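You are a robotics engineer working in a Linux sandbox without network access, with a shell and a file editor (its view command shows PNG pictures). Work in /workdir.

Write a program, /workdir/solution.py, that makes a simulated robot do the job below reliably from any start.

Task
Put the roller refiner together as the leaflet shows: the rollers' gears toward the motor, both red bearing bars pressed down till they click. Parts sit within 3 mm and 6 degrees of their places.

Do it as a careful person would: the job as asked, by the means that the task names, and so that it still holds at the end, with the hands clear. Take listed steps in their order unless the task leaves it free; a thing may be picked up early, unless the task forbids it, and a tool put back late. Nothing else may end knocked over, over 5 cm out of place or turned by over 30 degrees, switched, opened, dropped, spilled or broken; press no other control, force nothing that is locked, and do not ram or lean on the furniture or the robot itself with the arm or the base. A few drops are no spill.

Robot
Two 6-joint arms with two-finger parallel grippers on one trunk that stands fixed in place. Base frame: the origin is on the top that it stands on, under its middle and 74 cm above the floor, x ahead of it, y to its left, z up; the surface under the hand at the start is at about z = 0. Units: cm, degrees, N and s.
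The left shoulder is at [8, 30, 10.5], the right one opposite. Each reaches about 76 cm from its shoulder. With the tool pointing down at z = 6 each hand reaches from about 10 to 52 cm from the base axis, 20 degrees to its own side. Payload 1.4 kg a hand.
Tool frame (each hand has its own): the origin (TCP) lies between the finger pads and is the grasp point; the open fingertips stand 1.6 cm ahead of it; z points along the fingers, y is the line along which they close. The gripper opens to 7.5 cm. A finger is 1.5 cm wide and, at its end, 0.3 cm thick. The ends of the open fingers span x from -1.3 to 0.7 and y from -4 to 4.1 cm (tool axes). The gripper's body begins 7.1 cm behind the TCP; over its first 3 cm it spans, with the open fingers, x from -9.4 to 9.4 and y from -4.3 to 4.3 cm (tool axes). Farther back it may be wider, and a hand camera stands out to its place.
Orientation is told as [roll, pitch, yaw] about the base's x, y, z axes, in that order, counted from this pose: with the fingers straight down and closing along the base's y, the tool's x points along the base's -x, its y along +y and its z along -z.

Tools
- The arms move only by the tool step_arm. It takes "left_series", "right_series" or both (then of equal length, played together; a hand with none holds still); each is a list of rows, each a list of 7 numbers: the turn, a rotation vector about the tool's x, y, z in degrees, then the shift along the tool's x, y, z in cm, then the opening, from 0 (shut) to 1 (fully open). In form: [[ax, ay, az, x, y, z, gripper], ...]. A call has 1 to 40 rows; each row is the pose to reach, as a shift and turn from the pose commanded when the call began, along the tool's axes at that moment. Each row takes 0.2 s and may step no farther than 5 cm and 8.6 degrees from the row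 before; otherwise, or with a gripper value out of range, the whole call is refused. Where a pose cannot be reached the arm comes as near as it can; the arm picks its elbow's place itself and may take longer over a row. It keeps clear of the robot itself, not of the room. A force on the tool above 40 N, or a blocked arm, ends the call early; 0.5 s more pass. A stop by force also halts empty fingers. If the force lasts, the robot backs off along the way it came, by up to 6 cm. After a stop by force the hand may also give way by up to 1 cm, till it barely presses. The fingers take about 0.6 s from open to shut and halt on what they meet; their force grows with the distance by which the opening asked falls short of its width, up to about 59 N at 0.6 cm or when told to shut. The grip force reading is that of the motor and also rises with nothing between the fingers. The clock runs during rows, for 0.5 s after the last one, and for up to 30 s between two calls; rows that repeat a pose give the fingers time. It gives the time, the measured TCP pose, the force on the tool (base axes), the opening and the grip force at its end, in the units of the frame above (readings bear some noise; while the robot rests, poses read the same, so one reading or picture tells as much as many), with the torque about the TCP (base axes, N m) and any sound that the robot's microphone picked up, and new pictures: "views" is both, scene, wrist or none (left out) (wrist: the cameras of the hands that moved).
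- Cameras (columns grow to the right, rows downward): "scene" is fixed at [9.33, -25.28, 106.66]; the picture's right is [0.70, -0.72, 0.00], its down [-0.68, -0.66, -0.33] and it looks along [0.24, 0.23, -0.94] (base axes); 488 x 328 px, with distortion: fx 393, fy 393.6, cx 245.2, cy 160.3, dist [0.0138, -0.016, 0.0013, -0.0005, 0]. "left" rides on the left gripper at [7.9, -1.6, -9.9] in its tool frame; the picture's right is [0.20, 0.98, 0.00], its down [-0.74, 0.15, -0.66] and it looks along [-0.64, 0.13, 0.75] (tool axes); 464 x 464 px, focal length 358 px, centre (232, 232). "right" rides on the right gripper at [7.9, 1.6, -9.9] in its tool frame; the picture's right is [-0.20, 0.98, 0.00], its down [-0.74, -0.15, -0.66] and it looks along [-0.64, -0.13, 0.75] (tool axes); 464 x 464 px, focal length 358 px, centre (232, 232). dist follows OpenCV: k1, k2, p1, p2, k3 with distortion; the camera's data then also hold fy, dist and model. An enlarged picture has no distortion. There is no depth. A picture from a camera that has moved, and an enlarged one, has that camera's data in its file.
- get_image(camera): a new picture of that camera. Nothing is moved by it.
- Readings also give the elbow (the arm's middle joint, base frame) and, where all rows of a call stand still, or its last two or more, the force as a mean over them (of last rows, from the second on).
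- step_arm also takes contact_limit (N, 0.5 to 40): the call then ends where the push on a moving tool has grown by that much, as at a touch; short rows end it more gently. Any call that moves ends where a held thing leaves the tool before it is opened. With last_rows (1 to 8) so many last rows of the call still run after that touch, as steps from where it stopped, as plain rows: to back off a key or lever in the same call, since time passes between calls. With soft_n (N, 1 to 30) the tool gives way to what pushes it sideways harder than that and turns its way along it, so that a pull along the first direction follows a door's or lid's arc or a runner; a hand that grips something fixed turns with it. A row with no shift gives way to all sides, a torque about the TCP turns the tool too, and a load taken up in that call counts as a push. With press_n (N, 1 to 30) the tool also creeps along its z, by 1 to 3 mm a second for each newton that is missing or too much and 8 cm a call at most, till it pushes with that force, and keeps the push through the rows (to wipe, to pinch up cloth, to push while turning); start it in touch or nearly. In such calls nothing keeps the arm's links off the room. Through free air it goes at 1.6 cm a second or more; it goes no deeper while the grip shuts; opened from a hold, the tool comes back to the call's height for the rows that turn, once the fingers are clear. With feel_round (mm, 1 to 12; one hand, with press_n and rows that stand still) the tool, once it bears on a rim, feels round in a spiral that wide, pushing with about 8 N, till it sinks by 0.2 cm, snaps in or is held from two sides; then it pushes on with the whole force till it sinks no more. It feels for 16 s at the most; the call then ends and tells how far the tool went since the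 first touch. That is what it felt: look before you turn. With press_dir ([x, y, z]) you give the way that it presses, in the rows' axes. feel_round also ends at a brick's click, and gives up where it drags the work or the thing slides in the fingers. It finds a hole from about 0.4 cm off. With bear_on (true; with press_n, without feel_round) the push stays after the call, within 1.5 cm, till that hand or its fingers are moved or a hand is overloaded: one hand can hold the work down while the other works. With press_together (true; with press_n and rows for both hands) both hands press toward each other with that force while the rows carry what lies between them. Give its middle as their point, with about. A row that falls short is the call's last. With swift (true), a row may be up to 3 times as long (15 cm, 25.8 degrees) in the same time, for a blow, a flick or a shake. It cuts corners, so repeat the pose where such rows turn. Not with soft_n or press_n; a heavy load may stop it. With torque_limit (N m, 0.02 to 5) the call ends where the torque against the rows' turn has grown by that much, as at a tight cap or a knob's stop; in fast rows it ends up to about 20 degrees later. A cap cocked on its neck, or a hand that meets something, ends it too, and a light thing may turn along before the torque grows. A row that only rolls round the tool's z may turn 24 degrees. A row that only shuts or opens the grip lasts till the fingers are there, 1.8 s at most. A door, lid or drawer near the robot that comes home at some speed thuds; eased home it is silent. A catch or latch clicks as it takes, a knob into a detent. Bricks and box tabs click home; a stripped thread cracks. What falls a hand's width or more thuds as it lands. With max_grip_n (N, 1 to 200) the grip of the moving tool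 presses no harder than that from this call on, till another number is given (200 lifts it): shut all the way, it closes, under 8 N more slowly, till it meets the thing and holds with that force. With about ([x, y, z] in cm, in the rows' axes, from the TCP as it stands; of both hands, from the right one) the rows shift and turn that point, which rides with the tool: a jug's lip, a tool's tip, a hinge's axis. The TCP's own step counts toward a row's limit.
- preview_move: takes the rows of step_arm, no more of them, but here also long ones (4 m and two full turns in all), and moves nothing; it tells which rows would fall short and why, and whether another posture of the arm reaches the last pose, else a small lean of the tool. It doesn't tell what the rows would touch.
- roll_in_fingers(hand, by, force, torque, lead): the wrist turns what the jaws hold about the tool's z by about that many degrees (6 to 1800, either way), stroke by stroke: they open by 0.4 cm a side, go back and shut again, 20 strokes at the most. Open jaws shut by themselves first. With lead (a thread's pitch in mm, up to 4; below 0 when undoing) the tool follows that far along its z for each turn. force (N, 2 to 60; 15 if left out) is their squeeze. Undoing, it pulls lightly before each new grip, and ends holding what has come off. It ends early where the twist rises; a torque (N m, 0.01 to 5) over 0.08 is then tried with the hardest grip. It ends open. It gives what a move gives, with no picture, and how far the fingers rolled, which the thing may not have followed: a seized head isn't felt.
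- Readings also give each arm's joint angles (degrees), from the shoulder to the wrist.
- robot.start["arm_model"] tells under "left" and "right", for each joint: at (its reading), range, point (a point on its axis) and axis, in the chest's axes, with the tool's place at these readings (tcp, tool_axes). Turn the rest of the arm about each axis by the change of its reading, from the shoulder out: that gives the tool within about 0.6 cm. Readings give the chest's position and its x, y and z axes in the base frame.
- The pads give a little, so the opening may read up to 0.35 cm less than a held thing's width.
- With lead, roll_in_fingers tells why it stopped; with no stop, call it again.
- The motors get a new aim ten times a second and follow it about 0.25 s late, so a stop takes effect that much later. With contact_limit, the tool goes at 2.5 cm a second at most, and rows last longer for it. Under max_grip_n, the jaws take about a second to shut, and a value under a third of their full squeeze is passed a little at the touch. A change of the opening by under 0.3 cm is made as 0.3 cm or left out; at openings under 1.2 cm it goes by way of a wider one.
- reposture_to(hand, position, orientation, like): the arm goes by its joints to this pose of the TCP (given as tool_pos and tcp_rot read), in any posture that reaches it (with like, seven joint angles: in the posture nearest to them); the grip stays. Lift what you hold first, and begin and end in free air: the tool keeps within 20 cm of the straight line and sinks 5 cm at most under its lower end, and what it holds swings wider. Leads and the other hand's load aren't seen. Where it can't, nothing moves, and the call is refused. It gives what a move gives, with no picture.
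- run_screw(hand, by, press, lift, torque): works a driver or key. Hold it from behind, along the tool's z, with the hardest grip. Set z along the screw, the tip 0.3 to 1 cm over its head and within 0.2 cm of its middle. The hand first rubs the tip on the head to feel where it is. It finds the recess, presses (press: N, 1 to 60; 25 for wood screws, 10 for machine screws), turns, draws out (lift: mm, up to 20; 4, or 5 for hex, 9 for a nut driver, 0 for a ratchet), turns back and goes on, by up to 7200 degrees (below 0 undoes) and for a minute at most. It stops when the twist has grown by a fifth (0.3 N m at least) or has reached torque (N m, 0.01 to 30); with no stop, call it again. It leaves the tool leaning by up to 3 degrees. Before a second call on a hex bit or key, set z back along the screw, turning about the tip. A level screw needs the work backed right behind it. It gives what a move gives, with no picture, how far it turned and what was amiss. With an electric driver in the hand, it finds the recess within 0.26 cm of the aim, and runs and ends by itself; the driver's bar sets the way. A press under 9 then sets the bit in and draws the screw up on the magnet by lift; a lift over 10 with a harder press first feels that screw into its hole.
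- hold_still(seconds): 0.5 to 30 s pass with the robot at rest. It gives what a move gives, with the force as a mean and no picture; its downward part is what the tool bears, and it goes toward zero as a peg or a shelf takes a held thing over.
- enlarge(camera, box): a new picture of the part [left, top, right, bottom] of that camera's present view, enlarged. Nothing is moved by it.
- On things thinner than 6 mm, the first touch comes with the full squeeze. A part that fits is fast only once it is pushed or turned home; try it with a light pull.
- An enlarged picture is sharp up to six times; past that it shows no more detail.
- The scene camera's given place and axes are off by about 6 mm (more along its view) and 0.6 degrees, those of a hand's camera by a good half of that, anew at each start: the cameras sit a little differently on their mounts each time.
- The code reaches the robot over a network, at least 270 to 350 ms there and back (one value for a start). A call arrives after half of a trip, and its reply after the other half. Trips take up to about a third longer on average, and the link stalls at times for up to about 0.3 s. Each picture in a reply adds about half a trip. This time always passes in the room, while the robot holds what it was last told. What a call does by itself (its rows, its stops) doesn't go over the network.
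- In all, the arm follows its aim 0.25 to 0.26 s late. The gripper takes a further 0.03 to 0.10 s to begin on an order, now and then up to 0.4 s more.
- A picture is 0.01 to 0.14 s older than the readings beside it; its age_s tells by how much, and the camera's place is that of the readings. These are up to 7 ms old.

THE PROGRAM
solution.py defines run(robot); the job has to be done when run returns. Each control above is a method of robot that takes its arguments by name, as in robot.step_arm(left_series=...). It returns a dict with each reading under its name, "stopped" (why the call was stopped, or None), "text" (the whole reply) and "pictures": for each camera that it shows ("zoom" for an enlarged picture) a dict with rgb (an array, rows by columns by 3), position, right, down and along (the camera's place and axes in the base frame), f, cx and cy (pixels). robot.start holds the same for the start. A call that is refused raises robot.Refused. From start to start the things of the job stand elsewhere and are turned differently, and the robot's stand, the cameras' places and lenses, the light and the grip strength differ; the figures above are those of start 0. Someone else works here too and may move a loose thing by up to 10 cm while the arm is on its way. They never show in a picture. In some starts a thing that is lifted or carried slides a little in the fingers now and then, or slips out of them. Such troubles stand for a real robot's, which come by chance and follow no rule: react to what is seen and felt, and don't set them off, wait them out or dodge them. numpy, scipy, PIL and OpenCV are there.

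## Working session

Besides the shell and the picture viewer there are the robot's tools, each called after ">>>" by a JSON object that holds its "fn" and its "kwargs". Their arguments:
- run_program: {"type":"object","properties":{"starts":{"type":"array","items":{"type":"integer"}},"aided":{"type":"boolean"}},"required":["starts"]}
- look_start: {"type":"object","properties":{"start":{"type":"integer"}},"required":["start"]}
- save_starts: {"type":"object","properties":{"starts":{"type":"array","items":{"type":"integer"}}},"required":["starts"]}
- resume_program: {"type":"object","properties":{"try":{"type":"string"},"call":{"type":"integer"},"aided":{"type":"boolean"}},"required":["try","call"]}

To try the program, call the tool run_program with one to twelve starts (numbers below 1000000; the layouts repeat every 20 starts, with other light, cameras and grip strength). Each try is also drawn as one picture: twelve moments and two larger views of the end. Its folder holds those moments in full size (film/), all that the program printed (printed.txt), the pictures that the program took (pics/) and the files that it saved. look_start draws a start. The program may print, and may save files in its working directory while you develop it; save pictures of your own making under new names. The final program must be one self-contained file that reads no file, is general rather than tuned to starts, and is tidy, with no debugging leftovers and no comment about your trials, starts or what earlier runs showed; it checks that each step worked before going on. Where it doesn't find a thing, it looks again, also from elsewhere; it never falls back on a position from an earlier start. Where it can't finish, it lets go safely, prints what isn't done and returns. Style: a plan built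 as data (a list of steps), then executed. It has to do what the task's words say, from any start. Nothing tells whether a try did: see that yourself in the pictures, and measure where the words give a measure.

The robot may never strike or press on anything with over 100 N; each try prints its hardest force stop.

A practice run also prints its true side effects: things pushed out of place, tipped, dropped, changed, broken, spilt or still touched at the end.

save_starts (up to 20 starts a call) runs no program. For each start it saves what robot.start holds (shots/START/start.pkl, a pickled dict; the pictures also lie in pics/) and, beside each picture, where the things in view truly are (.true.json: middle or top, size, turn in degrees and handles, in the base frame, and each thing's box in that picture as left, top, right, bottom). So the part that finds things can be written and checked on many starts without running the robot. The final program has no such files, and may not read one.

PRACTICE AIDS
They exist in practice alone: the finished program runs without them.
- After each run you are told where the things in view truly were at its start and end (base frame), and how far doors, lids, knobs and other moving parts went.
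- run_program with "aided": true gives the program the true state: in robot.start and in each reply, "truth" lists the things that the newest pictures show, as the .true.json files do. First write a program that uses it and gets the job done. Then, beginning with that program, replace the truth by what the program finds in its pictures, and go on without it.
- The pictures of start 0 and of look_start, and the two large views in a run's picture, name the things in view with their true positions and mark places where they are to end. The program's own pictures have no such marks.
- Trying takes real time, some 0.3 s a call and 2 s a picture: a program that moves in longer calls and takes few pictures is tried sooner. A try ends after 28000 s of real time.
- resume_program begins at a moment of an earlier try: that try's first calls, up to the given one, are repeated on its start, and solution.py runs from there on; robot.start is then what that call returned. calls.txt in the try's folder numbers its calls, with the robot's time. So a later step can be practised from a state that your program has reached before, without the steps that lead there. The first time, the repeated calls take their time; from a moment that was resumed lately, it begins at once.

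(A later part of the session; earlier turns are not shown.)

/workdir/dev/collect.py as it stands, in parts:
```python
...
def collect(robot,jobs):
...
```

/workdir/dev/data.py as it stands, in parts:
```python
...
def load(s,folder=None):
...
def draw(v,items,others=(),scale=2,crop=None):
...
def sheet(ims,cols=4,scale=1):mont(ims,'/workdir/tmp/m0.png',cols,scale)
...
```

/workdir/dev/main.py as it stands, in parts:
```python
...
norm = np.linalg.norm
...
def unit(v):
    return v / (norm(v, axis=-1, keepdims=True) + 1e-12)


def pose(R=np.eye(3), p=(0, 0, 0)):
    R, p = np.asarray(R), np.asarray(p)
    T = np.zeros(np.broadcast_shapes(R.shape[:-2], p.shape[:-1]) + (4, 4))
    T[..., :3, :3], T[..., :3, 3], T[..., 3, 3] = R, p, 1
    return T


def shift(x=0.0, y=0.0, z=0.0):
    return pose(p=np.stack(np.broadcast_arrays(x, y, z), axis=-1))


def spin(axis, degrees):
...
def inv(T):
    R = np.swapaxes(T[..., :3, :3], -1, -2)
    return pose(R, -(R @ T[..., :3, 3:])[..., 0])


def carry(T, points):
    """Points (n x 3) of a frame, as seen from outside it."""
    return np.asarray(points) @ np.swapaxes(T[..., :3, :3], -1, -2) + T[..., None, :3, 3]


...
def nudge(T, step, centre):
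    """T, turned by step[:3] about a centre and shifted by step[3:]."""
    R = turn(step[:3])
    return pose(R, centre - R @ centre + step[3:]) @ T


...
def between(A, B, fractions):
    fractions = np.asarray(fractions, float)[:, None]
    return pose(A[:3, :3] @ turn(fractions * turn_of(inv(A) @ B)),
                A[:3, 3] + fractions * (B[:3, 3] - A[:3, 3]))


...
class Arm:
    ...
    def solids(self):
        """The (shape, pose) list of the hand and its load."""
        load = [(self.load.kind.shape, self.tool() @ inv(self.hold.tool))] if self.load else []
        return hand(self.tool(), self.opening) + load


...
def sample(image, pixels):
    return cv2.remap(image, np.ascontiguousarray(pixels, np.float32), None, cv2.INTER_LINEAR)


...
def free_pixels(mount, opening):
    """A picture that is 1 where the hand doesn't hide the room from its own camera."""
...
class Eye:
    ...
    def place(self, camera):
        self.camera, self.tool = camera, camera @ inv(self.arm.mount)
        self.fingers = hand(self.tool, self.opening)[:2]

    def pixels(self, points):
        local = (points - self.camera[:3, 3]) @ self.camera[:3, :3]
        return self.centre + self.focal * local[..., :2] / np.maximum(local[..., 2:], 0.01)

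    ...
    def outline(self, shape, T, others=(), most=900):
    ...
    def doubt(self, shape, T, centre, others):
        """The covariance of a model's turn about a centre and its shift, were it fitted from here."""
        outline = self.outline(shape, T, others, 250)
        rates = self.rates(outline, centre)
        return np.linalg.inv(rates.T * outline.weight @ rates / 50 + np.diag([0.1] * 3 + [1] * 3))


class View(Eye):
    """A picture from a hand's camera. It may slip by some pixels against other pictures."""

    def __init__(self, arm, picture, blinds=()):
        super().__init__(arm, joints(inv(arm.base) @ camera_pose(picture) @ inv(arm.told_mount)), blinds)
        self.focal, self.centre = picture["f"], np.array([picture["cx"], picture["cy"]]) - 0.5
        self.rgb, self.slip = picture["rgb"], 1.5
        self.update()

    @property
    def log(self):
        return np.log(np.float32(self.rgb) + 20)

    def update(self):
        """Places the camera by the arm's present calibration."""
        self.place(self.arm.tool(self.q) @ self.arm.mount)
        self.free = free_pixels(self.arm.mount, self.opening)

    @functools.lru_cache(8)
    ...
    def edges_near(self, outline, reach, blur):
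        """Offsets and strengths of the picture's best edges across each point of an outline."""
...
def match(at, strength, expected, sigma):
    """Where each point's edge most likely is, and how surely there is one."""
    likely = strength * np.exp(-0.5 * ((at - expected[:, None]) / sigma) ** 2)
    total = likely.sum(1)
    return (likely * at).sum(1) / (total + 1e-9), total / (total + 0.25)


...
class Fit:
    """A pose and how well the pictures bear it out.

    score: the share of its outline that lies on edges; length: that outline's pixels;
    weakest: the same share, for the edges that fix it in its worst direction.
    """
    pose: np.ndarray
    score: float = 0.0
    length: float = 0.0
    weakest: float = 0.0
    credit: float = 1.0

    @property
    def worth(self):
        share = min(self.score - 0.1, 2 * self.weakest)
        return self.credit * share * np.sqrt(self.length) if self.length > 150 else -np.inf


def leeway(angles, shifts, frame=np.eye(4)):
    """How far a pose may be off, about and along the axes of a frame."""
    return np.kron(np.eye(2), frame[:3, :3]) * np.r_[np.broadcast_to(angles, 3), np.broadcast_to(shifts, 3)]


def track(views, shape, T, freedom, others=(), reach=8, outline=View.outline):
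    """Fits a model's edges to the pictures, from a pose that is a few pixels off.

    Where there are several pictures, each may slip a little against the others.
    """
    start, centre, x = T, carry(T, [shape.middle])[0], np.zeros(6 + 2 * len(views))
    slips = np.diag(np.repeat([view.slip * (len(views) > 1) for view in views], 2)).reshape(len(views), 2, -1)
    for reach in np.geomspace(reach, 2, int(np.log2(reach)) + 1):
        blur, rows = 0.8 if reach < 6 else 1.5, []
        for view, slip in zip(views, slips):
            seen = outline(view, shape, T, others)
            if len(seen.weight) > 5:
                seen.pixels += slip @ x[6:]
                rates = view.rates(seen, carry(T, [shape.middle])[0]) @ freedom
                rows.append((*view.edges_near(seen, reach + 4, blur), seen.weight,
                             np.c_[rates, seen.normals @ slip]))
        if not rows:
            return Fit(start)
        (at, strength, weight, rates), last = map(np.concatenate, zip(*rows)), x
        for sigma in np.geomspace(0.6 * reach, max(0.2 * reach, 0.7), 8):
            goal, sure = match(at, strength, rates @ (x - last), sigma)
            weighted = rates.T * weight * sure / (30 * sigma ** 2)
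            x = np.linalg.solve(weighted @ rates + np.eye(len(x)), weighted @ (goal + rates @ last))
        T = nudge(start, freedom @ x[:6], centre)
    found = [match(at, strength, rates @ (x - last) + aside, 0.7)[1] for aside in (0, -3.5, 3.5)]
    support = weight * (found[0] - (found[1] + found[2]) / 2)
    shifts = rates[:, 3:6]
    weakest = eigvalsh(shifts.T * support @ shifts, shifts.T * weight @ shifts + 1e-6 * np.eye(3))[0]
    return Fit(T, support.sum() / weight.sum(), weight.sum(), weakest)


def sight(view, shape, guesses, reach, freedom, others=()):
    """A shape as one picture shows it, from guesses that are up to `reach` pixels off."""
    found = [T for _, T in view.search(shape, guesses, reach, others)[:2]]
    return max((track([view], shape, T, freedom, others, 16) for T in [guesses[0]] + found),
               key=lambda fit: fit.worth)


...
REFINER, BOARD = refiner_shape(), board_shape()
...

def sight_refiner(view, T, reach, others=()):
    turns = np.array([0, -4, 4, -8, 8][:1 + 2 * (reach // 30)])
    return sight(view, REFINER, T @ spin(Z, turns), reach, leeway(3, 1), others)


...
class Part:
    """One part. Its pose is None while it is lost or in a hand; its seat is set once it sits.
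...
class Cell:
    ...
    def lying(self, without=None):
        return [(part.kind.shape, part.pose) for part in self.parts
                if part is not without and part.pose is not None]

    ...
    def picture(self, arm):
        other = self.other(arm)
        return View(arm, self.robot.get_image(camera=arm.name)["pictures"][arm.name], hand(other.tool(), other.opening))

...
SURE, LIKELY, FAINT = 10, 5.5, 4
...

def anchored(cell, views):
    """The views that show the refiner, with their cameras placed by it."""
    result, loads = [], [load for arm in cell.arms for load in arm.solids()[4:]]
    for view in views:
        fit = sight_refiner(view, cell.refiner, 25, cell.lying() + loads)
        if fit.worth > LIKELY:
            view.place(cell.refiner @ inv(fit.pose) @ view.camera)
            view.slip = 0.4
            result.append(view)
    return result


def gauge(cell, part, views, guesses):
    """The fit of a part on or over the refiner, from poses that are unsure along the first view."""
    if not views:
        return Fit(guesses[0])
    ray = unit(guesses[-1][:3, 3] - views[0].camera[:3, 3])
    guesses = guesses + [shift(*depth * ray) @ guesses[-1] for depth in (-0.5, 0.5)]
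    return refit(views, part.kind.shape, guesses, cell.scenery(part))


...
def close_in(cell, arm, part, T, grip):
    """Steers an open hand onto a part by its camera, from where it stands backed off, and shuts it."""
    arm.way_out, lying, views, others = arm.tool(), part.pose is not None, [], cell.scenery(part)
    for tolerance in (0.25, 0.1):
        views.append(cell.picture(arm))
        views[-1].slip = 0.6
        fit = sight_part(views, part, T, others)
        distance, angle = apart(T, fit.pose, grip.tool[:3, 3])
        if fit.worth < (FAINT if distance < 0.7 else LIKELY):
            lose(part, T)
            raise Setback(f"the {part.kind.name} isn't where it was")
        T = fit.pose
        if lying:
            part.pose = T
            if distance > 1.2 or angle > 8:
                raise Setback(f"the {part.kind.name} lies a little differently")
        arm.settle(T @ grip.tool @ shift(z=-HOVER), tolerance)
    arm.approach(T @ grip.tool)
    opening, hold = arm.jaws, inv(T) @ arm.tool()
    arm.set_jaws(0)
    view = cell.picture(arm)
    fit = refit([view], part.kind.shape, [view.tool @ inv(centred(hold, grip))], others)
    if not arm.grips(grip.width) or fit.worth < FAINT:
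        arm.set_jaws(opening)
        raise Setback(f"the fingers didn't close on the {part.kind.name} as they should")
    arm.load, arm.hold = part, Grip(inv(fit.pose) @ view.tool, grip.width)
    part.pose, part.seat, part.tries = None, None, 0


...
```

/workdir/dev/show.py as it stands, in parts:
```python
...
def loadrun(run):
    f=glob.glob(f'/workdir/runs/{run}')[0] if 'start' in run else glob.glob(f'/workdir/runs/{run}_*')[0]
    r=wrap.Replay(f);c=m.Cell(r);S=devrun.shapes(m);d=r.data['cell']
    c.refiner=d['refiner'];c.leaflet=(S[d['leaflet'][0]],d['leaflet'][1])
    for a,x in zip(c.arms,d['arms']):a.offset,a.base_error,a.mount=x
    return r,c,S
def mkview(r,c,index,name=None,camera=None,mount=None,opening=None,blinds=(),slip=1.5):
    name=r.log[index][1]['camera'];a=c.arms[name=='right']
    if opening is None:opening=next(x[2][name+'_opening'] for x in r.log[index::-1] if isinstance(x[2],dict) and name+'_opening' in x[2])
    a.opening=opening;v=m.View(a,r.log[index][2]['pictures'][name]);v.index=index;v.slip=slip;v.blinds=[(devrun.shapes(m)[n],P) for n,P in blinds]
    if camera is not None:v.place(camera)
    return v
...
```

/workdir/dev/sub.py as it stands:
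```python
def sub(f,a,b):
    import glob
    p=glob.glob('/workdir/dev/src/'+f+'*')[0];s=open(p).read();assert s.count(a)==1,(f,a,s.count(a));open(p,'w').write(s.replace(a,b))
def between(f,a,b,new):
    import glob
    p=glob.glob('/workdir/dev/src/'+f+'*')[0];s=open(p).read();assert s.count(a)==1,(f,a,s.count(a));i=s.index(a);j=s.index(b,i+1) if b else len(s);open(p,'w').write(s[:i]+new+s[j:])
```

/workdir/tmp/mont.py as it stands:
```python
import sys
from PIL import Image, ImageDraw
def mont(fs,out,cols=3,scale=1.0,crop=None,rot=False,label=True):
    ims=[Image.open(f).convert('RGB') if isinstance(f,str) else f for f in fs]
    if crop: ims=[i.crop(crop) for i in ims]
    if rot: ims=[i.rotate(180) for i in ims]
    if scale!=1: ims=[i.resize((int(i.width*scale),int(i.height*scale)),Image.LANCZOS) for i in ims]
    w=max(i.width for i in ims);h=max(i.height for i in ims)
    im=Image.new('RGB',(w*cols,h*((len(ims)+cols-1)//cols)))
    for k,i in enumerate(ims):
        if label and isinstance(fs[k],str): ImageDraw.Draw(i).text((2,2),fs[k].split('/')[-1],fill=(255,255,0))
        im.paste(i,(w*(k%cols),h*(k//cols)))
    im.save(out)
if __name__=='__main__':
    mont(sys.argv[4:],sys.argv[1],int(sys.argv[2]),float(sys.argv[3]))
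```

```bash
cd /workdir && cp dev/main.py dev/main_old.py && PYTHONPATH=dev python3 - <<'EOF'
from sub import *
sub('40','''    """A picture from a hand's camera. It may slip by some pixels against other pictures."""''',
'''    """A picture from a hand's camera.

    Against other pictures, what it shows may be off by a leeway (`give`) about a pivot.
    """''')
sub('40','''        self.rgb, self.slip = picture["rgb"], 1.5
''','''        self.rgb = picture["rgb"]
''')
sub('40','''        self.free = free_pixels(self.arm.mount, self.opening)
''','''        self.give, self.pivot = leeway(0.25, 0.02), self.camera[:3, 3]
        self.free = free_pixels(self.arm.mount, self.opening)

    def give_about(self, centre):
        turns, shifts = self.give[:3], self.give[3:]
        return np.r_[turns, shifts + np.cross(np.radians(turns), centre - self.pivot, axis=0)]
''')
sub('40','''    weakest: the same share, for the edges that fix it in its worst direction.
    """
    pose: np.ndarray
    score: float = 0.0
    length: float = 0.0
    weakest: float = 0.0
''','''    weakest: the same share, for the edges that fix it in its worst direction;
    doubt: the leeway that is left; seen: the pose as each view shows it.
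    """
    pose: np.ndarray
    score: float = 0.0
    length: float = 0.0
    weakest: float = 0.0
    doubt: np.ndarray = None
    seen: dict = None
''')
between('40','def track(','def sight(','''def track(views, shape, T, freedom, others=(), reach=8, outline=View.outline):
    """Fits a model's edges to the pictures, from a pose that is a few pixels off.

    The unknowns are the model's turn and shift and, with several pictures, how each of them gives.
    """
    centre, x = carry(T, [shape.middle])[0], np.zeros(6 + 6 * len(views))
    moves = {view: np.c_[freedom, np.kron(own, view.give_about(centre))]
             for view, own in zip(views, np.eye(len(views)) * (len(views) > 1))}
    for reach in np.geomspace(reach, 2, int(np.log2(reach)) + 1):
        blur, rows = 0.8 if reach < 6 else 1.5, []
        for view, move in moves.items():
            seen = outline(view, shape, nudge(T, move @ x, centre), others)
            if len(seen.weight) > 5:
                rates = view.rates(seen, centre + move[3:] @ x) @ move
                rows.append((*view.edges_near(seen, reach + 4, blur), seen.weight, rates))
        if not rows:
            return Fit(T)
        (at, strength, weight, rates), last = map(np.concatenate, zip(*rows)), x
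        for sigma in np.geomspace(0.6 * reach, max(0.2 * reach, 0.7), 8):
            goal, sure = match(at, strength, rates @ (x - last), sigma)
            weighted = rates.T * weight * sure / (30 * sigma ** 2)
            spread = np.linalg.inv(weighted @ rates + np.eye(len(x)))
            x = spread @ weighted @ (goal + rates @ last)
    found = [match(at, strength, rates @ (x - last) + aside, 0.7)[1] for aside in (0, -3.5, 3.5)]
    support = weight * (found[0] - (found[1] + found[2]) / 2)
    shifts = rates[:, 3:6]
    weakest = eigvalsh(shifts.T * support @ shifts, shifts.T * weight @ shifts + 1e-6 * np.eye(3))[0]
    return Fit(nudge(T, freedom @ x[:6], centre), support.sum() / weight.sum(), weight.sum(), weakest,
               freedom @ np.linalg.cholesky(spread[:6, :6]),
               {view: nudge(T, move @ x, centre) for view, move in moves.items()})


''')
sub('50','''def sight_refiner(view, T, reach, others=()):
    turns = np.array([0, -4, 4, -8, 8][:1 + 2 * (reach // 30)])
    return sight(view, REFINER, T @ spin(Z, turns), reach, leeway(3, 1), others)
''','''def sight_refiner(view, T, reach):
    turns = np.array([0, -4, 4, -8, 8][:1 + 2 * (reach // 30)])
    return sight(view, REFINER, T @ spin(Z, turns), reach, leeway(3, 1))
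''')
between('65','def anchored(','def gauge(','''def anchored(cell, views):
    """The views, with their cameras placed by the refiner as surely as they show it."""
    views, loads = list(views), [load for arm in cell.arms for load in arm.solids()[4:]]
    for view in views:
        view.give, view.pivot = leeway(0.5, 0.25), carry(cell.refiner, [REFINER.middle])[0]
        fit = sight(view, REFINER, [cell.refiner], 14, view.give, cell.lying() + loads)
        if fit.worth > LIKELY:
            view.place(cell.refiner @ inv(fit.pose) @ view.camera)
            view.give = np.linalg.cholesky(fit.doubt @ fit.doubt.T + leeway(0.05, 0.025) ** 2)
    return views


''')
sub('80','''        views[-1].slip = 0.6
''','''        views[-1].give *= 0.4
''')
EOF
cat > tmp/t45.py <<'EOF'
# benchmark: redo anchoring + gauge on the recorded insertions. usage: t45.py tag kinds runs...
from show import *
import gc,importlib
NAMES={'ROLLER':'refiner roller','BAR':'bearing bar','HOPPER':'feed hopper','PAN':'drip pan','CHUTE':'take-off chute'}
def cases(run,kinds):
    r,c,S=loadrun(run);R=None;recs=r.data['recs'];anch={};done=set()
    R=[t for t in r.log[0][2]['truth']+[t for x in r.log[1:80] if isinstance(x[2],dict) for t in x[2].get('truth',[])] if t['name']=='roller refiner'][0]
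    Tr=m.shift(*R['centre'][:2])@m.spin(2,R['yaw']+90)@m.shift(-3.1,.6,.9)
    for i,x in enumerate(recs):
        if x['tag'] in('sight_refiner','sight') and x['shape']=='REFINER':anch[x['views'][0][0]]=x
        if x['tag']=='gauge' and x['shape'] in kinds:
            idx=tuple(v[0] for v in x['views'])
            if idx in done:continue
            done.add(idx);final=[y for y in recs[i:i+2] if y['tag']=='gauge' and y['views'][0][0]==idx[0]][-1]
            ks=[k for k in sorted(anch) if idx[-1]-1<=k<=idx[-1]+1 and (k in idx or anch[k]['worth']<5.5)] if len(idx)<3 else idx
            ks=sorted(set(ks)|set(idx))
            P=[t for k in ks for t in r.log[k][2].get('truth',[]) if t['name']==NAMES[x['shape']]]
            if not P:continue
            kind=getattr(m,x['shape']);mid=lambda T:m.carry(m.inv(c.refiner)@T,[kind.shape.middle])[0]
            true=min((m.carry(m.inv(Tr),[t['centre']])[0] for t in P),key=lambda p:m.norm(p-mid(x['guess'])))
            yield r,c,S,i,x,final,ks,anch,kind,mid,true
def anchor(r,c,S,ks,anch):
    V=[]
    for k in ks:
        a=anch[k]['views'][0];v=mkview(r,c,k,opening=a[4],blinds=a[5]);O=[(S[n],P) for n,P in anch[k]['others']]
        c.lying=lambda without=None:O
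        V+=m.anchored(c,[v])
    return V
if __name__=='__main__':
  out=[]
  for run in sys.argv[3:]:
    for r,c,S,i,x,final,ks,anch,kind,mid,true in cases(run,sys.argv[2].split(',')):
        V=anchor(r,c,S,ks,anch);O=[(S[n],P) for n,P in x['others']];c.scenery=lambda p=None:O
        f=m.gauge(c,m.Part(kind),V,[x['guess']])
        out.append((run,i,x['shape'],mid(x['guess'])-true,mid(final['pose'])-true,final['worth'],mid(f.pose)-true,f.worth))
    gc.collect()
  pickle.dump(out,open(f'tmp/bench_{sys.argv[1]}.pkl','wb'))
EOF
cat > tmp/t46.py <<'EOF'
import pickle,sys,numpy as np
np.set_printoptions(precision=2,suppress=True,linewidth=200)
out=[o for t in sys.argv[1].split(',') for o in pickle.load(open(f'/workdir/tmp/bench_{t}.pkl','rb'))];thr=float(sys.argv[2])
for k in sorted({o[2] for o in out}):
    L=[o for o in out if o[2]==k]
    for name,j in(('old',4),('new',6)):
        E=np.array([o[j] for o in L]);e=np.linalg.norm((E-np.median(E,0))[:,:2],axis=1)
        print(k,name,len(L),'median',np.median(E,0),'xy pct50/80/95',np.percentile(e,[50,80,95]),'>0.3:',(e>.3).sum(),'worth',np.median([o[j+1] for o in L]).round(1))
for o in out:
    if np.linalg.norm(o[6][:2])>thr:print(o[0],o[1],o[2],'guess',o[3],'old',o[4],f'{o[5]:.1f}','new',o[6],f'{o[7]:.1f}')
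EOF
./py -c "import main"; A=$(cd runs; ls -d 025_start*); B=$(cd runs; for d in 022_start*; do [ -f $d/log.pkl ] && echo $d; done)
(time ./py tmp/t45.py a PAN $A) 2>&1 | tail -8 & sleep 3; ./py tmp/t45.py b PAN $B 2>&1 | tail; wait; ./py tmp/t46.py a,b 0.3
```

```text
real	0m45.108s
user	0m43.733s
sys	0m0.589s
PAN old 151 median [ 0.02 -0.02 -0.  ] xy pct50/80/95 [0.1  0.36 1.42] >0.3: 35 worth 7.5
PAN new 151 median [ 0.02 -0.02  0.  ] xy pct50/80/95 [0.09 0.27 1.41] >0.3: 29 worth 7.8
025_start140 44 PAN guess [ 0.23  0.45 -0.34] old [0.18 0.19 0.08] 8.1 new [-0.04  0.35 -0.12] 10.9
025_start146 59 PAN guess [ 1.57 -0.4  -2.11] old [ 0.95 -0.27 -1.22] 4.2 new [ 1.49 -0.29 -2.19] 4.1
025_start146 63 PAN guess [ 1.07 -0.39 -1.11] old [ 0.96 -0.19 -1.18] 4.2 new [ 1.23 -0.38 -1.39] 4.1
025_start146 66 PAN guess [ 0.88 -0.22 -1.31] old [ 0.9  -0.36 -1.11] 3.6 new [ 0.92 -0.31 -1.18] 4.3
025_start146 69 PAN guess [ 0.99 -0.28 -1.29] old [ 0.37 -0.25 -1.6 ] 4.9 new [ 1.   -0.3  -1.25] 4.0
025_start146 72 PAN guess [ 0.29 -0.2  -1.59] old [ 0.82 -0.22 -1.34] 3.6 new [ 0.66 -0.25 -1.51] 0.4
025_start146 76 PAN guess [ 0.33 -0.13 -1.49] old [ 1.55 -0.22 -2.09] 4.1 new [-0.14 -0.36 -0.45] 4.4
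025_start146 79 PAN guess [ 1.68 -0.13 -2.26] old [ 1.44 -0.31 -1.68] 5.2 new [ 1.33 -0.3  -1.7 ] 2.7
025_start146 82 PAN guess [ 1.27 -0.4  -1.97] old [ 1.33 -0.46 -1.83] 3.8 new [ 1.25 -0.37 -1.86] 3.1
025_start146 86 PAN guess [ 1.2  -0.44 -1.84] old [ 1.23 -0.47 -1.72] 3.8 new [ 1.2  -0.4  -1.76] 3.8
025_start146 90 PAN guess [ 1.19 -0.37 -1.95] old [ 1.32 -0.45 -1.84] 2.9 new [ 1.1  -0.33 -1.72] 3.9
025_start146 94 PAN guess [ 1.18 -0.36 -1.87] old [ 1.54 -0.42 -2.08] 2.9 new [ 1.06 -0.31 -1.66] 3.7
025_start146 98 PAN guess [ 1.23 -0.41 -1.96] old [ 1.83 -0.59 -2.21] 4.3 new [ 1.72 -0.5  -2.17] 4.2
025_start146 102 PAN guess [ 1.79 -0.61 -2.02] old [ 1.7  -0.55 -2.09] 3.9 new [ 1.7  -0.55 -2.08] 4.1
025_start146 105 PAN guess [ 1.84 -0.59 -1.95] old [ 1.61 -0.48 -1.98] 4.2 new [ 1.6  -0.48 -1.98] 4.6
025_start146 108 PAN guess [ 1.83 -0.59 -2.03] old [ 1.83 -0.59 -2.06] 3.6 new [ 1.79 -0.54 -2.08] 3.1
025_start146 111 PAN guess [ 1.85 -0.54 -1.84] old [ 1.59 -0.56 -1.75] 3.4 new [ 1.62 -0.55 -1.81] 3.1
025_start146 115 PAN guess [ 1.89 -0.55 -1.86] old [ 0.79 -0.38 -1.1 ] 3.9 new [ 1.41 -0.52 -1.67] 3.6
025_start155 79 PAN guess [ 1.23 -0.28 -0.19] old [ 1.42  0.09 -0.23] 7.0 new [ 1.   -0.26 -0.3 ] 9.5
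025_start155 83 PAN guess [ 1.46  0.15 -0.16] old [1.19 0.09 0.03] 8.0 new [ 1.74  0.08 -0.08] 3.9
025_start155 97 PAN guess [ 0.29 -0.27 -0.16] old [ 0.08 -0.16  0.3 ] 7.9 new [ 0.32 -0.07  0.36] 9.5
022_start124 44 PAN guess [ 0.46 -0.27 -0.4 ] old [ 0.82 -0.23 -0.46] 6.0 new [ 0.69 -0.21 -0.49] 8.0
022_start124 48 PAN guess [ 0.77 -0.17 -0.42] old [ 0.75 -0.25 -0.44] 6.5 new [ 0.68 -0.24 -0.49] 8.3
022_start124 51 PAN guess [ 0.71 -0.24 -0.56] old [ 0.7  -0.27 -0.55] 7.4 new [ 0.69 -0.29 -0.55] 8.1
022_start124 54 PAN guess [ 0.87 -0.31 -0.5 ] old [ 0.74 -0.34 -0.59] 7.3 new [ 0.75 -0.37 -0.56] 7.7
022_start124 57 PAN guess [ 0.67 -0.3  -0.56] old [0.2  0.27 0.18] 8.7 new [ 0.67 -0.25 -0.55] 8.0
022_start131 57 PAN guess [ 0.01 -0.02 -0.06] old [ 0.34 -0.14 -0.11] 5.4 new [ 0.34 -0.14 -0.11] 5.2
022_start131 61 PAN guess [ 0.2  -0.06 -0.16] old [ 0.27 -0.15 -0.16] 6.4 new [ 0.27 -0.15 -0.16] 6.5
022_start131 64 PAN guess [ 0.2   0.   -0.18] old [-0.15  0.03  0.1 ] 6.1 new [ 0.46 -0.05 -0.15] 5.8
022_start131 73 PAN guess [-0.15 -0.04 -0.07] old [-0.16 -0.03 -0.02] 4.6 new [ 0.49 -0.1  -0.12] 4.7
```

```bash
cd /workdir && cat > tmp/t47.py <<'EOF'
from t45 import *
ims=[]
for spec in sys.argv[1:]:
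    run,ids=spec.split(':');ids=list(map(int,ids.split(',')))
    for r,c,S,i,x,final,ks,anch,kind,mid,true in cases(run,['PAN']):
        if i not in ids:continue
        V=anchor(r,c,S,ks,anch);O=[(S[n],P) for n,P in x['others']];G=x['guess']
        ray=m.unit(m.carry(G,[kind.shape.middle])[0]-V[0].camera[:3,3]);print(run,i,'ray',ray)
        F=[]
        for d in np.arange(-3,1.1,.5):
            f=m.track(V,kind.shape,m.shift(*d*ray)@G,m.leeway(2.5,.35),O,14);F.append(f)
            print(f'  {d:4} ',mid(f.pose)-true,f'{f.score:.2f} {f.weakest:.2f} {f.worth:.1f}',np.degrees(f.pose[2,:2]).round(1))
        f=max(F,key=lambda f:f.worth)
        ims+=[draw(v,[(kind.shape,f.seen[v])],O,1.2) for v in V]
sheet(ims,4)
EOF
./py tmp/t47.py 022_start124:44 022_start131:57 025_start155:83 025_start146:59,102 025_start140:44
```

```text
022_start124 44 ray [ 0.74  0.39 -0.55]
  -3.0  [-1.56 -1.58  1.47] 0.12 0.05 0.8 [-4.  -2.4]
  -2.5  [-0.89 -1.02  0.46] 0.20 0.03 3.0 [ 0.7 -4.2]
  -2.0  [-0.62 -0.92  0.42] 0.20 0.08 5.3 [-0.2 -2.7]
  -1.5  [ 0.14 -0.5   0.24] 0.17 -0.02 -2.3 [0.4 0.3]
  -1.0  [-0.05  0.03 -0.  ] 0.22 0.16 6.9 [ 0.4 -1.4]
  -0.5  [-0.03  0.02  0.01] 0.20 0.12 5.4 [ 0.7 -1.3]
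   0.0  [ 0.44 -0.08 -0.32] 0.17 0.03 3.4 [-1.1  1.4]
   0.5  [ 0.69 -0.21 -0.49] 0.24 0.17 8.0 [0.4 1.2]
   1.0  [ 0.7  -0.21 -0.5 ] 0.24 0.17 8.0 [0.4 1.3]
022_start131 57 ray [ 0.73 -0.62 -0.3 ]
  -3.0  [-1.17  1.62  0.46] 0.12 0.05 1.1 [-0.6  1.6]
  -2.5  [-1.21  1.42  0.66] 0.10 0.06 -0.1 [-0.6  3.6]
  -2.0  [-1.21  1.43  0.71] 0.09 0.06 -0.6 [-1.6  3.3]
  -1.5  [-0.56  0.68  0.21] 0.18 0.12 3.4 [-1.5 -0.2]
  -1.0  [-0.49  0.27  0.16] 0.16 0.10 2.3 [-1.  -0.3]
  -0.5  [-0.06  0.17  0.04] 0.15 0.05 2.1 [-0.9 -0.7]
   0.0  [ 0.34 -0.14 -0.11] 0.23 0.08 5.2 [-0.2 -1.7]
   0.5  [ 0.4  -0.14 -0.12] 0.21 0.07 4.1 [-0.1 -1.9]
   1.0  [ 0.43 -0.18 -0.19] 0.18 0.03 2.2 [-0.6  0.1]
025_start155 83 ray [ 0.82  0.48 -0.31]
  -3.0  [-0.66 -1.83  0.3 ] 0.15 0.04 3.4 [-1.  -0.6]
  -2.5  [ 0.01 -1.76  0.  ] 0.15 0.02 2.4 [-0.8  0.8]
  -2.0  [-0.17 -0.5  -0.19] 0.29 0.06 7.1 [0.1 0.6]
  -1.5  [-0.02 -0.09 -0.05] 0.30 0.18 12.0 [-0.6  0.3]
  -1.0  [ 0.07 -0.06 -0.02] 0.23 0.11 8.1 [-0.6  0.6]
  -0.5  [ 0.51 -0.12 -0.02] 0.15 0.04 2.8 [-0.3 -2.2]
   0.0  [ 1.01 -0.08  0.04] 0.12 0.02 1.5 [-0.3 -2.8]
   0.5  [ 1.71  0.03 -0.1 ] 0.18 0.05 4.9 [-1.  -3.2]
   1.0  [ 1.92  0.16 -0.15] 0.20 0.03 4.0 [-0.1 -5.8]
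025_start146 59 ray [ 0.7   0.39 -0.6 ]
  -3.0  [-0.26 -1.32 -0.52] 0.12 0.05 1.3 [-0.1  4.7]
  -2.5  [-0.15 -1.11 -0.59] 0.12 0.06 0.9 [-0.1  6.2]
  -2.0  [ 0.24 -0.73 -0.72] 0.12 0.05 1.3 [0.7 3.8]
  -1.5  [ 0.39 -0.5  -0.83] 0.12 0.03 1.4 [-0.1  3.1]
  -1.0  [ 0.94 -0.34 -1.64] 0.12 0.06 0.9 [0.9 0.9]
  -0.5  [ 1.44 -0.45 -1.81] 0.14 0.01 1.7 [0.3 0.1]
   0.0  [ 1.51 -0.42 -2.  ] 0.16 0.06 3.4 [-0.  -0.1]
   0.5  [ 1.52 -0.29 -2.23] 0.18 0.05 4.4 [0.2 0. ]
   1.0  [ 2.06 -0.46 -2.58] 0.12 0.09 1.1 [-0.5 -1.7]
025_start146 102 ray [ 0.7   0.36 -0.62]
  -3.0  [-0.01 -1.14  0.07] 0.08 0.03 -1.0 [0.6 1. ]
  -2.5  [-0.08 -0.62 -0.03] 0.18 0.07 4.6 [-3.6  0.2]
  -2.0  [ 0.66 -1.02 -0.77] 0.15 0.08 2.9 [-0.3 -0.3]
  -1.5  [ 0.72 -0.82 -0.81] 0.14 0.07 2.2 [ 0.4 -0.2]
  -1.0  [ 0.75 -0.79 -1.23] 0.12 0.03 1.3 [2.2 3.9]
  -0.5  [ 0.88 -0.5  -1.34] 0.12 0.04 1.0 [1.6 4. ]
   0.0  [ 1.6  -0.52 -2.02] 0.16 0.07 3.5 [-0.6  1.7]
   0.5  [ 2.14 -0.74 -2.47] 0.08 0.01 -1.4 [-1.8  1.3]
   1.0  [ 2.48 -0.77 -2.93] 0.15 0.10 3.0 [-1.5  0.1]
025_start140 44 ray [ 0.71 -0.45 -0.54]
  -3.0  [-1.79  1.98  0.74] 0.10 0.07 0.0 [-6.1 -3.2]
  -2.5  [-1.61  1.77  0.95] 0.11 0.04 0.4 [-0.4  3.6]
  -2.0  [-1.15  1.49  0.29] 0.12 0.06 1.3 [-4.   2.3]
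  -1.5  [-0.29  0.92  0.06] 0.20 0.02 2.4 [-0.8 -0.1]
  -1.0  [-0.08  0.33 -0.1 ] 0.30 0.16 11.2 [1.1 0.2]
  -0.5  [-0.05  0.27 -0.07] 0.30 0.15 10.9 [0.8 0.4]
   0.0  [-0.04  0.23 -0.06] 0.30 0.16 11.2 [0.9 0.3]
   0.5  [-0.03  0.2  -0.05] 0.30 0.16 11.2 [0.8 0.3]
   1.0  [-0.02  0.19 -0.06] 0.30 0.15 11.0 [0.9 0.2]
```

View /workdir/tmp/m0.png

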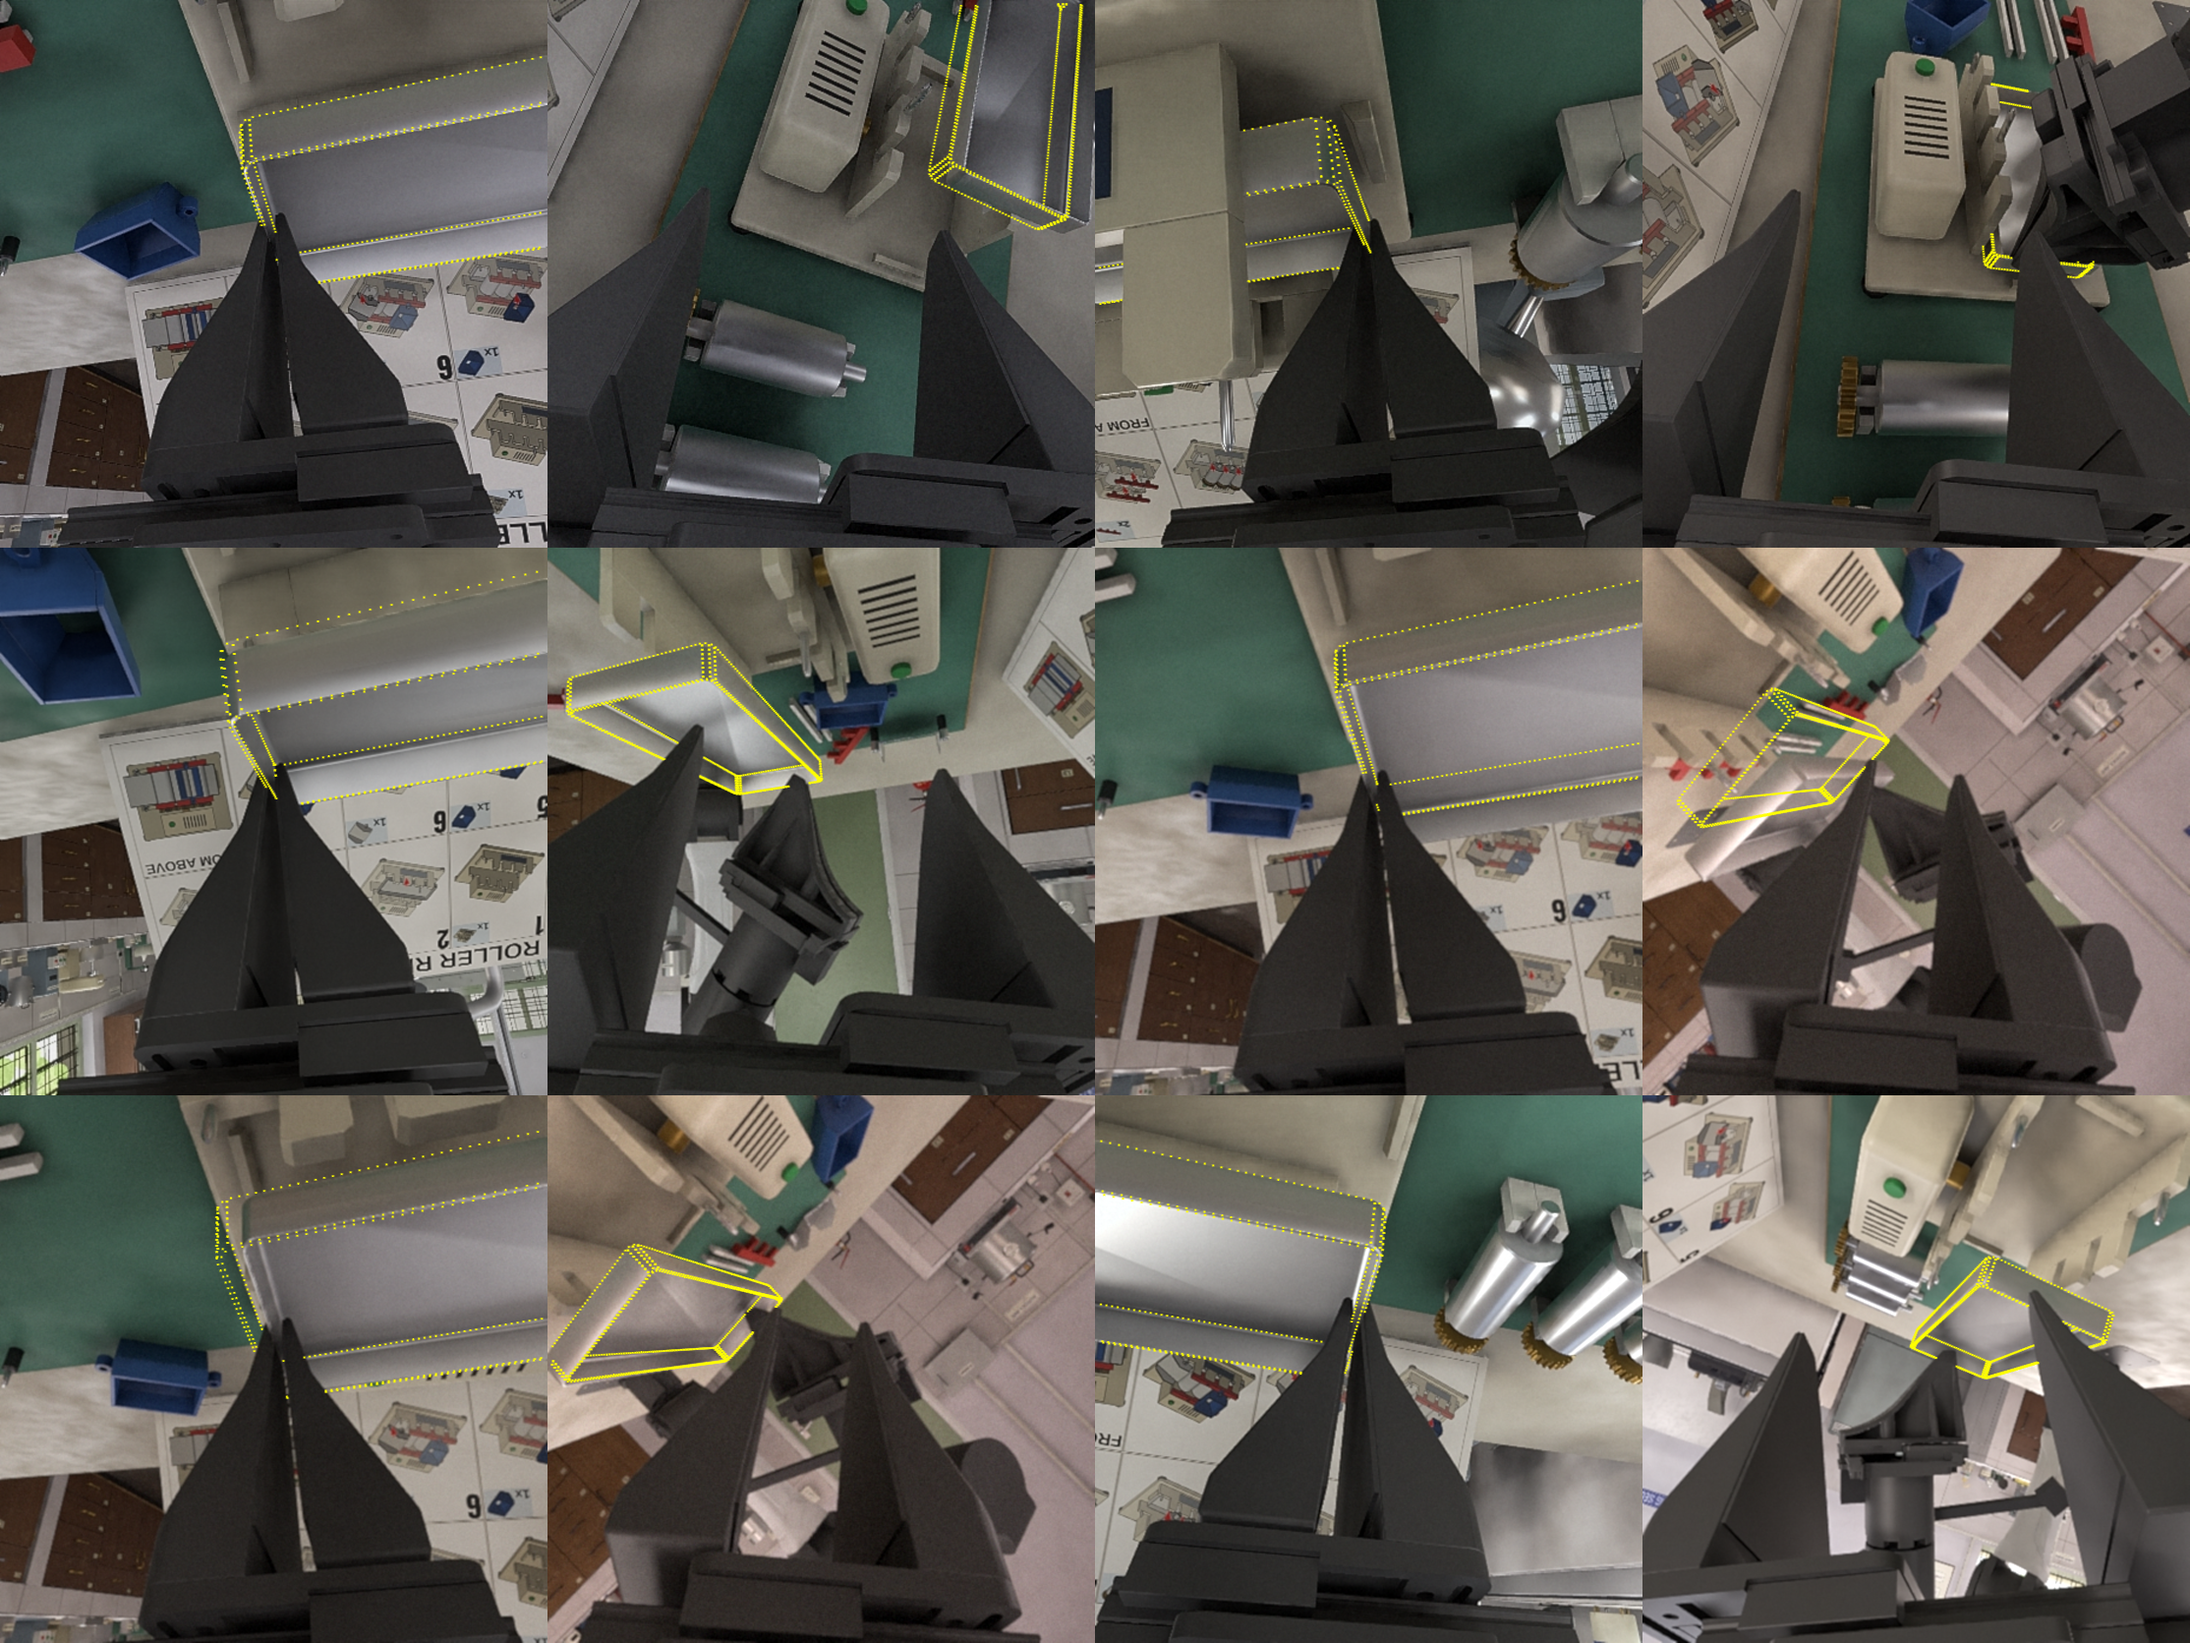

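```bash
cd /workdir && cat > tmp/t48.py <<'EOF'
# collect good pan fits (two-view, near truth) -> tmp/pangood.pkl as (view, pose, others)
from t45 import *
G=[]
for run in sys.argv[1:]:
    for r,c,S,i,x,final,ks,anch,kind,mid,true in cases(run,['PAN']):
        V=anchor(r,c,S,ks,anch);O=[(S[n],P) for n,P in x['others']];c.scenery=lambda p=None:O
        e=mid(x['guess'])-true
        f=m.track(V,kind.shape,m.shift(*-e)@x['guess'],m.leeway(2.5,.1),O,10)
        if m.norm(mid(f.pose)-true)<.15 and f.worth>7:
            for v in V:
                o=v.outline(kind.shape,f.seen[v],O,5000)
                if len(o.weight)<5:continue
                at,st=v.edges_near(o,6,.8);loc=m.carry(m.inv(f.seen[v]),o.points);eye=m.carry(m.inv(f.seen[v]),[v.camera[:3,3]])[0]
                prof=m.sample(v.log.mean(2),o.pixels[:,None]+np.arange(-8,8.1,.5)[:,None]*o.normals[:,None])
                rate=v.rates(o,np.zeros(3))[:,3:]@f.seen[v][:3,:3]
                G.append(dict(run=run,i=i,k=v.index,loc=loc,eye=eye,at=at,st=st,w=o.weight,rim=o.rim,prof=prof,rate=rate,camera=v.camera,pose=f.seen[v]))
    gc.collect()
pickle.dump(G,open('tmp/pangood.pkl','wb'));print(len(G))
EOF
./py tmp/t48.py $(cd runs; ls -d 025_start*) 022_start13{3,4,5,7,8}
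cat > tmp/t49.py <<'EOF'
from data import *
G=pickle.load(open('tmp/pangood.pkl','rb'))
import collections
C=collections.defaultdict(list)
for g in G:
    x,y,z=g['loc'].T;eye=g['eye']
    for j in range(len(x)):
        dx,dy=8.5-abs(x[j]),3.67-abs(y[j]);corner=dx<.45 and dy<.45;d=min(dx,dy)
        out=np.array([np.sign(x[j]),0,0]) if dx<dy else np.array([0,np.sign(y[j]),0]);facing=(eye-g['loc'][j])@out>0
        lev='top' if z[j]>1.59 else 'bottom' if z[j]<.07 else 'vert'
        key=(lev,'corner' if corner else 'inner' if d>.05 else 'outer','near' if facing else 'far','rim' if g['rim'][j] else '')
        found=[m.match(g['at'][j:j+1],g['st'][j:j+1],np.array([a]),s) for a,s in((0,.7),(-3.5,.7),(3.5,.7),(0,2))]
        s=np.sign(g['rate'][j]@(out+[0,0,1e-3])) if lev=='vert' else np.sign(g['rate'][j,2])
        C[key].append((g['w'][j],found[0][1][0],(found[1][1][0]+found[2][1][0])/2,found[3][0][0]*s,found[3][1][0],abs(g['rate'][j,2]),m.norm(g['rate'][j])))
for k in sorted(C):
    A=np.array(C[k]);w=A[:,0]
    if w.sum()/len(G)>2:print(k,f'len {w.sum()/len(G):.0f} found {np.average(A[:,1],weights=w):.2f} aside {np.average(A[:,2],weights=w):.2f} offset(px, +up) {np.average(A[:,3],weights=w*A[:,4]):.2f} px/cm z {np.average(A[:,5],weights=w):.0f} all {np.average(A[:,6],weights=w):.0f}')
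EOF
./py tmp/t49.py
```

```text
202
('bottom', 'corner', 'far', '') len 3 found 0.45 aside 0.24 offset(px, +up) -0.08 px/cm z 9 all 12
('bottom', 'corner', 'far', 'rim') len 3 found 0.37 aside 0.16 offset(px, +up) 0.60 px/cm z 5 all 34
('bottom', 'corner', 'near', 'rim') len 8 found 0.31 aside 0.18 offset(px, +up) 0.75 px/cm z 16 all 27
('bottom', 'inner', 'far', '') len 211 found 0.57 aside 0.40 offset(px, +up) 0.19 px/cm z 11 all 18
('bottom', 'outer', 'near', 'rim') len 164 found 0.42 aside 0.20 offset(px, +up) 0.63 px/cm z 17 all 28
('top', 'corner', 'far', '') len 7 found 0.62 aside 0.24 offset(px, +up) 0.36 px/cm z 8 all 22
('top', 'corner', 'far', 'rim') len 8 found 0.57 aside 0.20 offset(px, +up) -0.31 px/cm z 8 all 19
('top', 'corner', 'near', '') len 9 found 0.55 aside 0.24 offset(px, +up) 0.14 px/cm z 18 all 27
('top', 'corner', 'near', 'rim') len 7 found 0.48 aside 0.20 offset(px, +up) -0.59 px/cm z 17 all 26
('top', 'inner', 'far', '') len 219 found 0.60 aside 0.21 offset(px, +up) 0.30 px/cm z 12 all 19
('top', 'inner', 'near', 'rim') len 168 found 0.48 aside 0.27 offset(px, +up) -0.92 px/cm z 19 all 28
('top', 'outer', 'far', 'rim') len 215 found 0.61 aside 0.24 offset(px, +up) -0.36 px/cm z 12 all 19
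('top', 'outer', 'near', '') len 166 found 0.60 aside 0.24 offset(px, +up) 0.05 px/cm z 19 all 28
('vert', 'corner', 'far', '') len 75 found 0.40 aside 0.25 offset(px, +up) -0.07 px/cm z 0 all 15
('vert', 'corner', 'far', 'rim') len 51 found 0.54 aside 0.17 offset(px, +up) -0.30 px/cm z 0 all 32
('vert', 'corner', 'near', '') len 58 found 0.25 aside 0.20 offset(px, +up) 0.63 px/cm z 0 all 26
('vert', 'corner', 'near', 'rim') len 76 found 0.32 aside 0.19 offset(px, +up) 0.40 px/cm z 0 all 23
```

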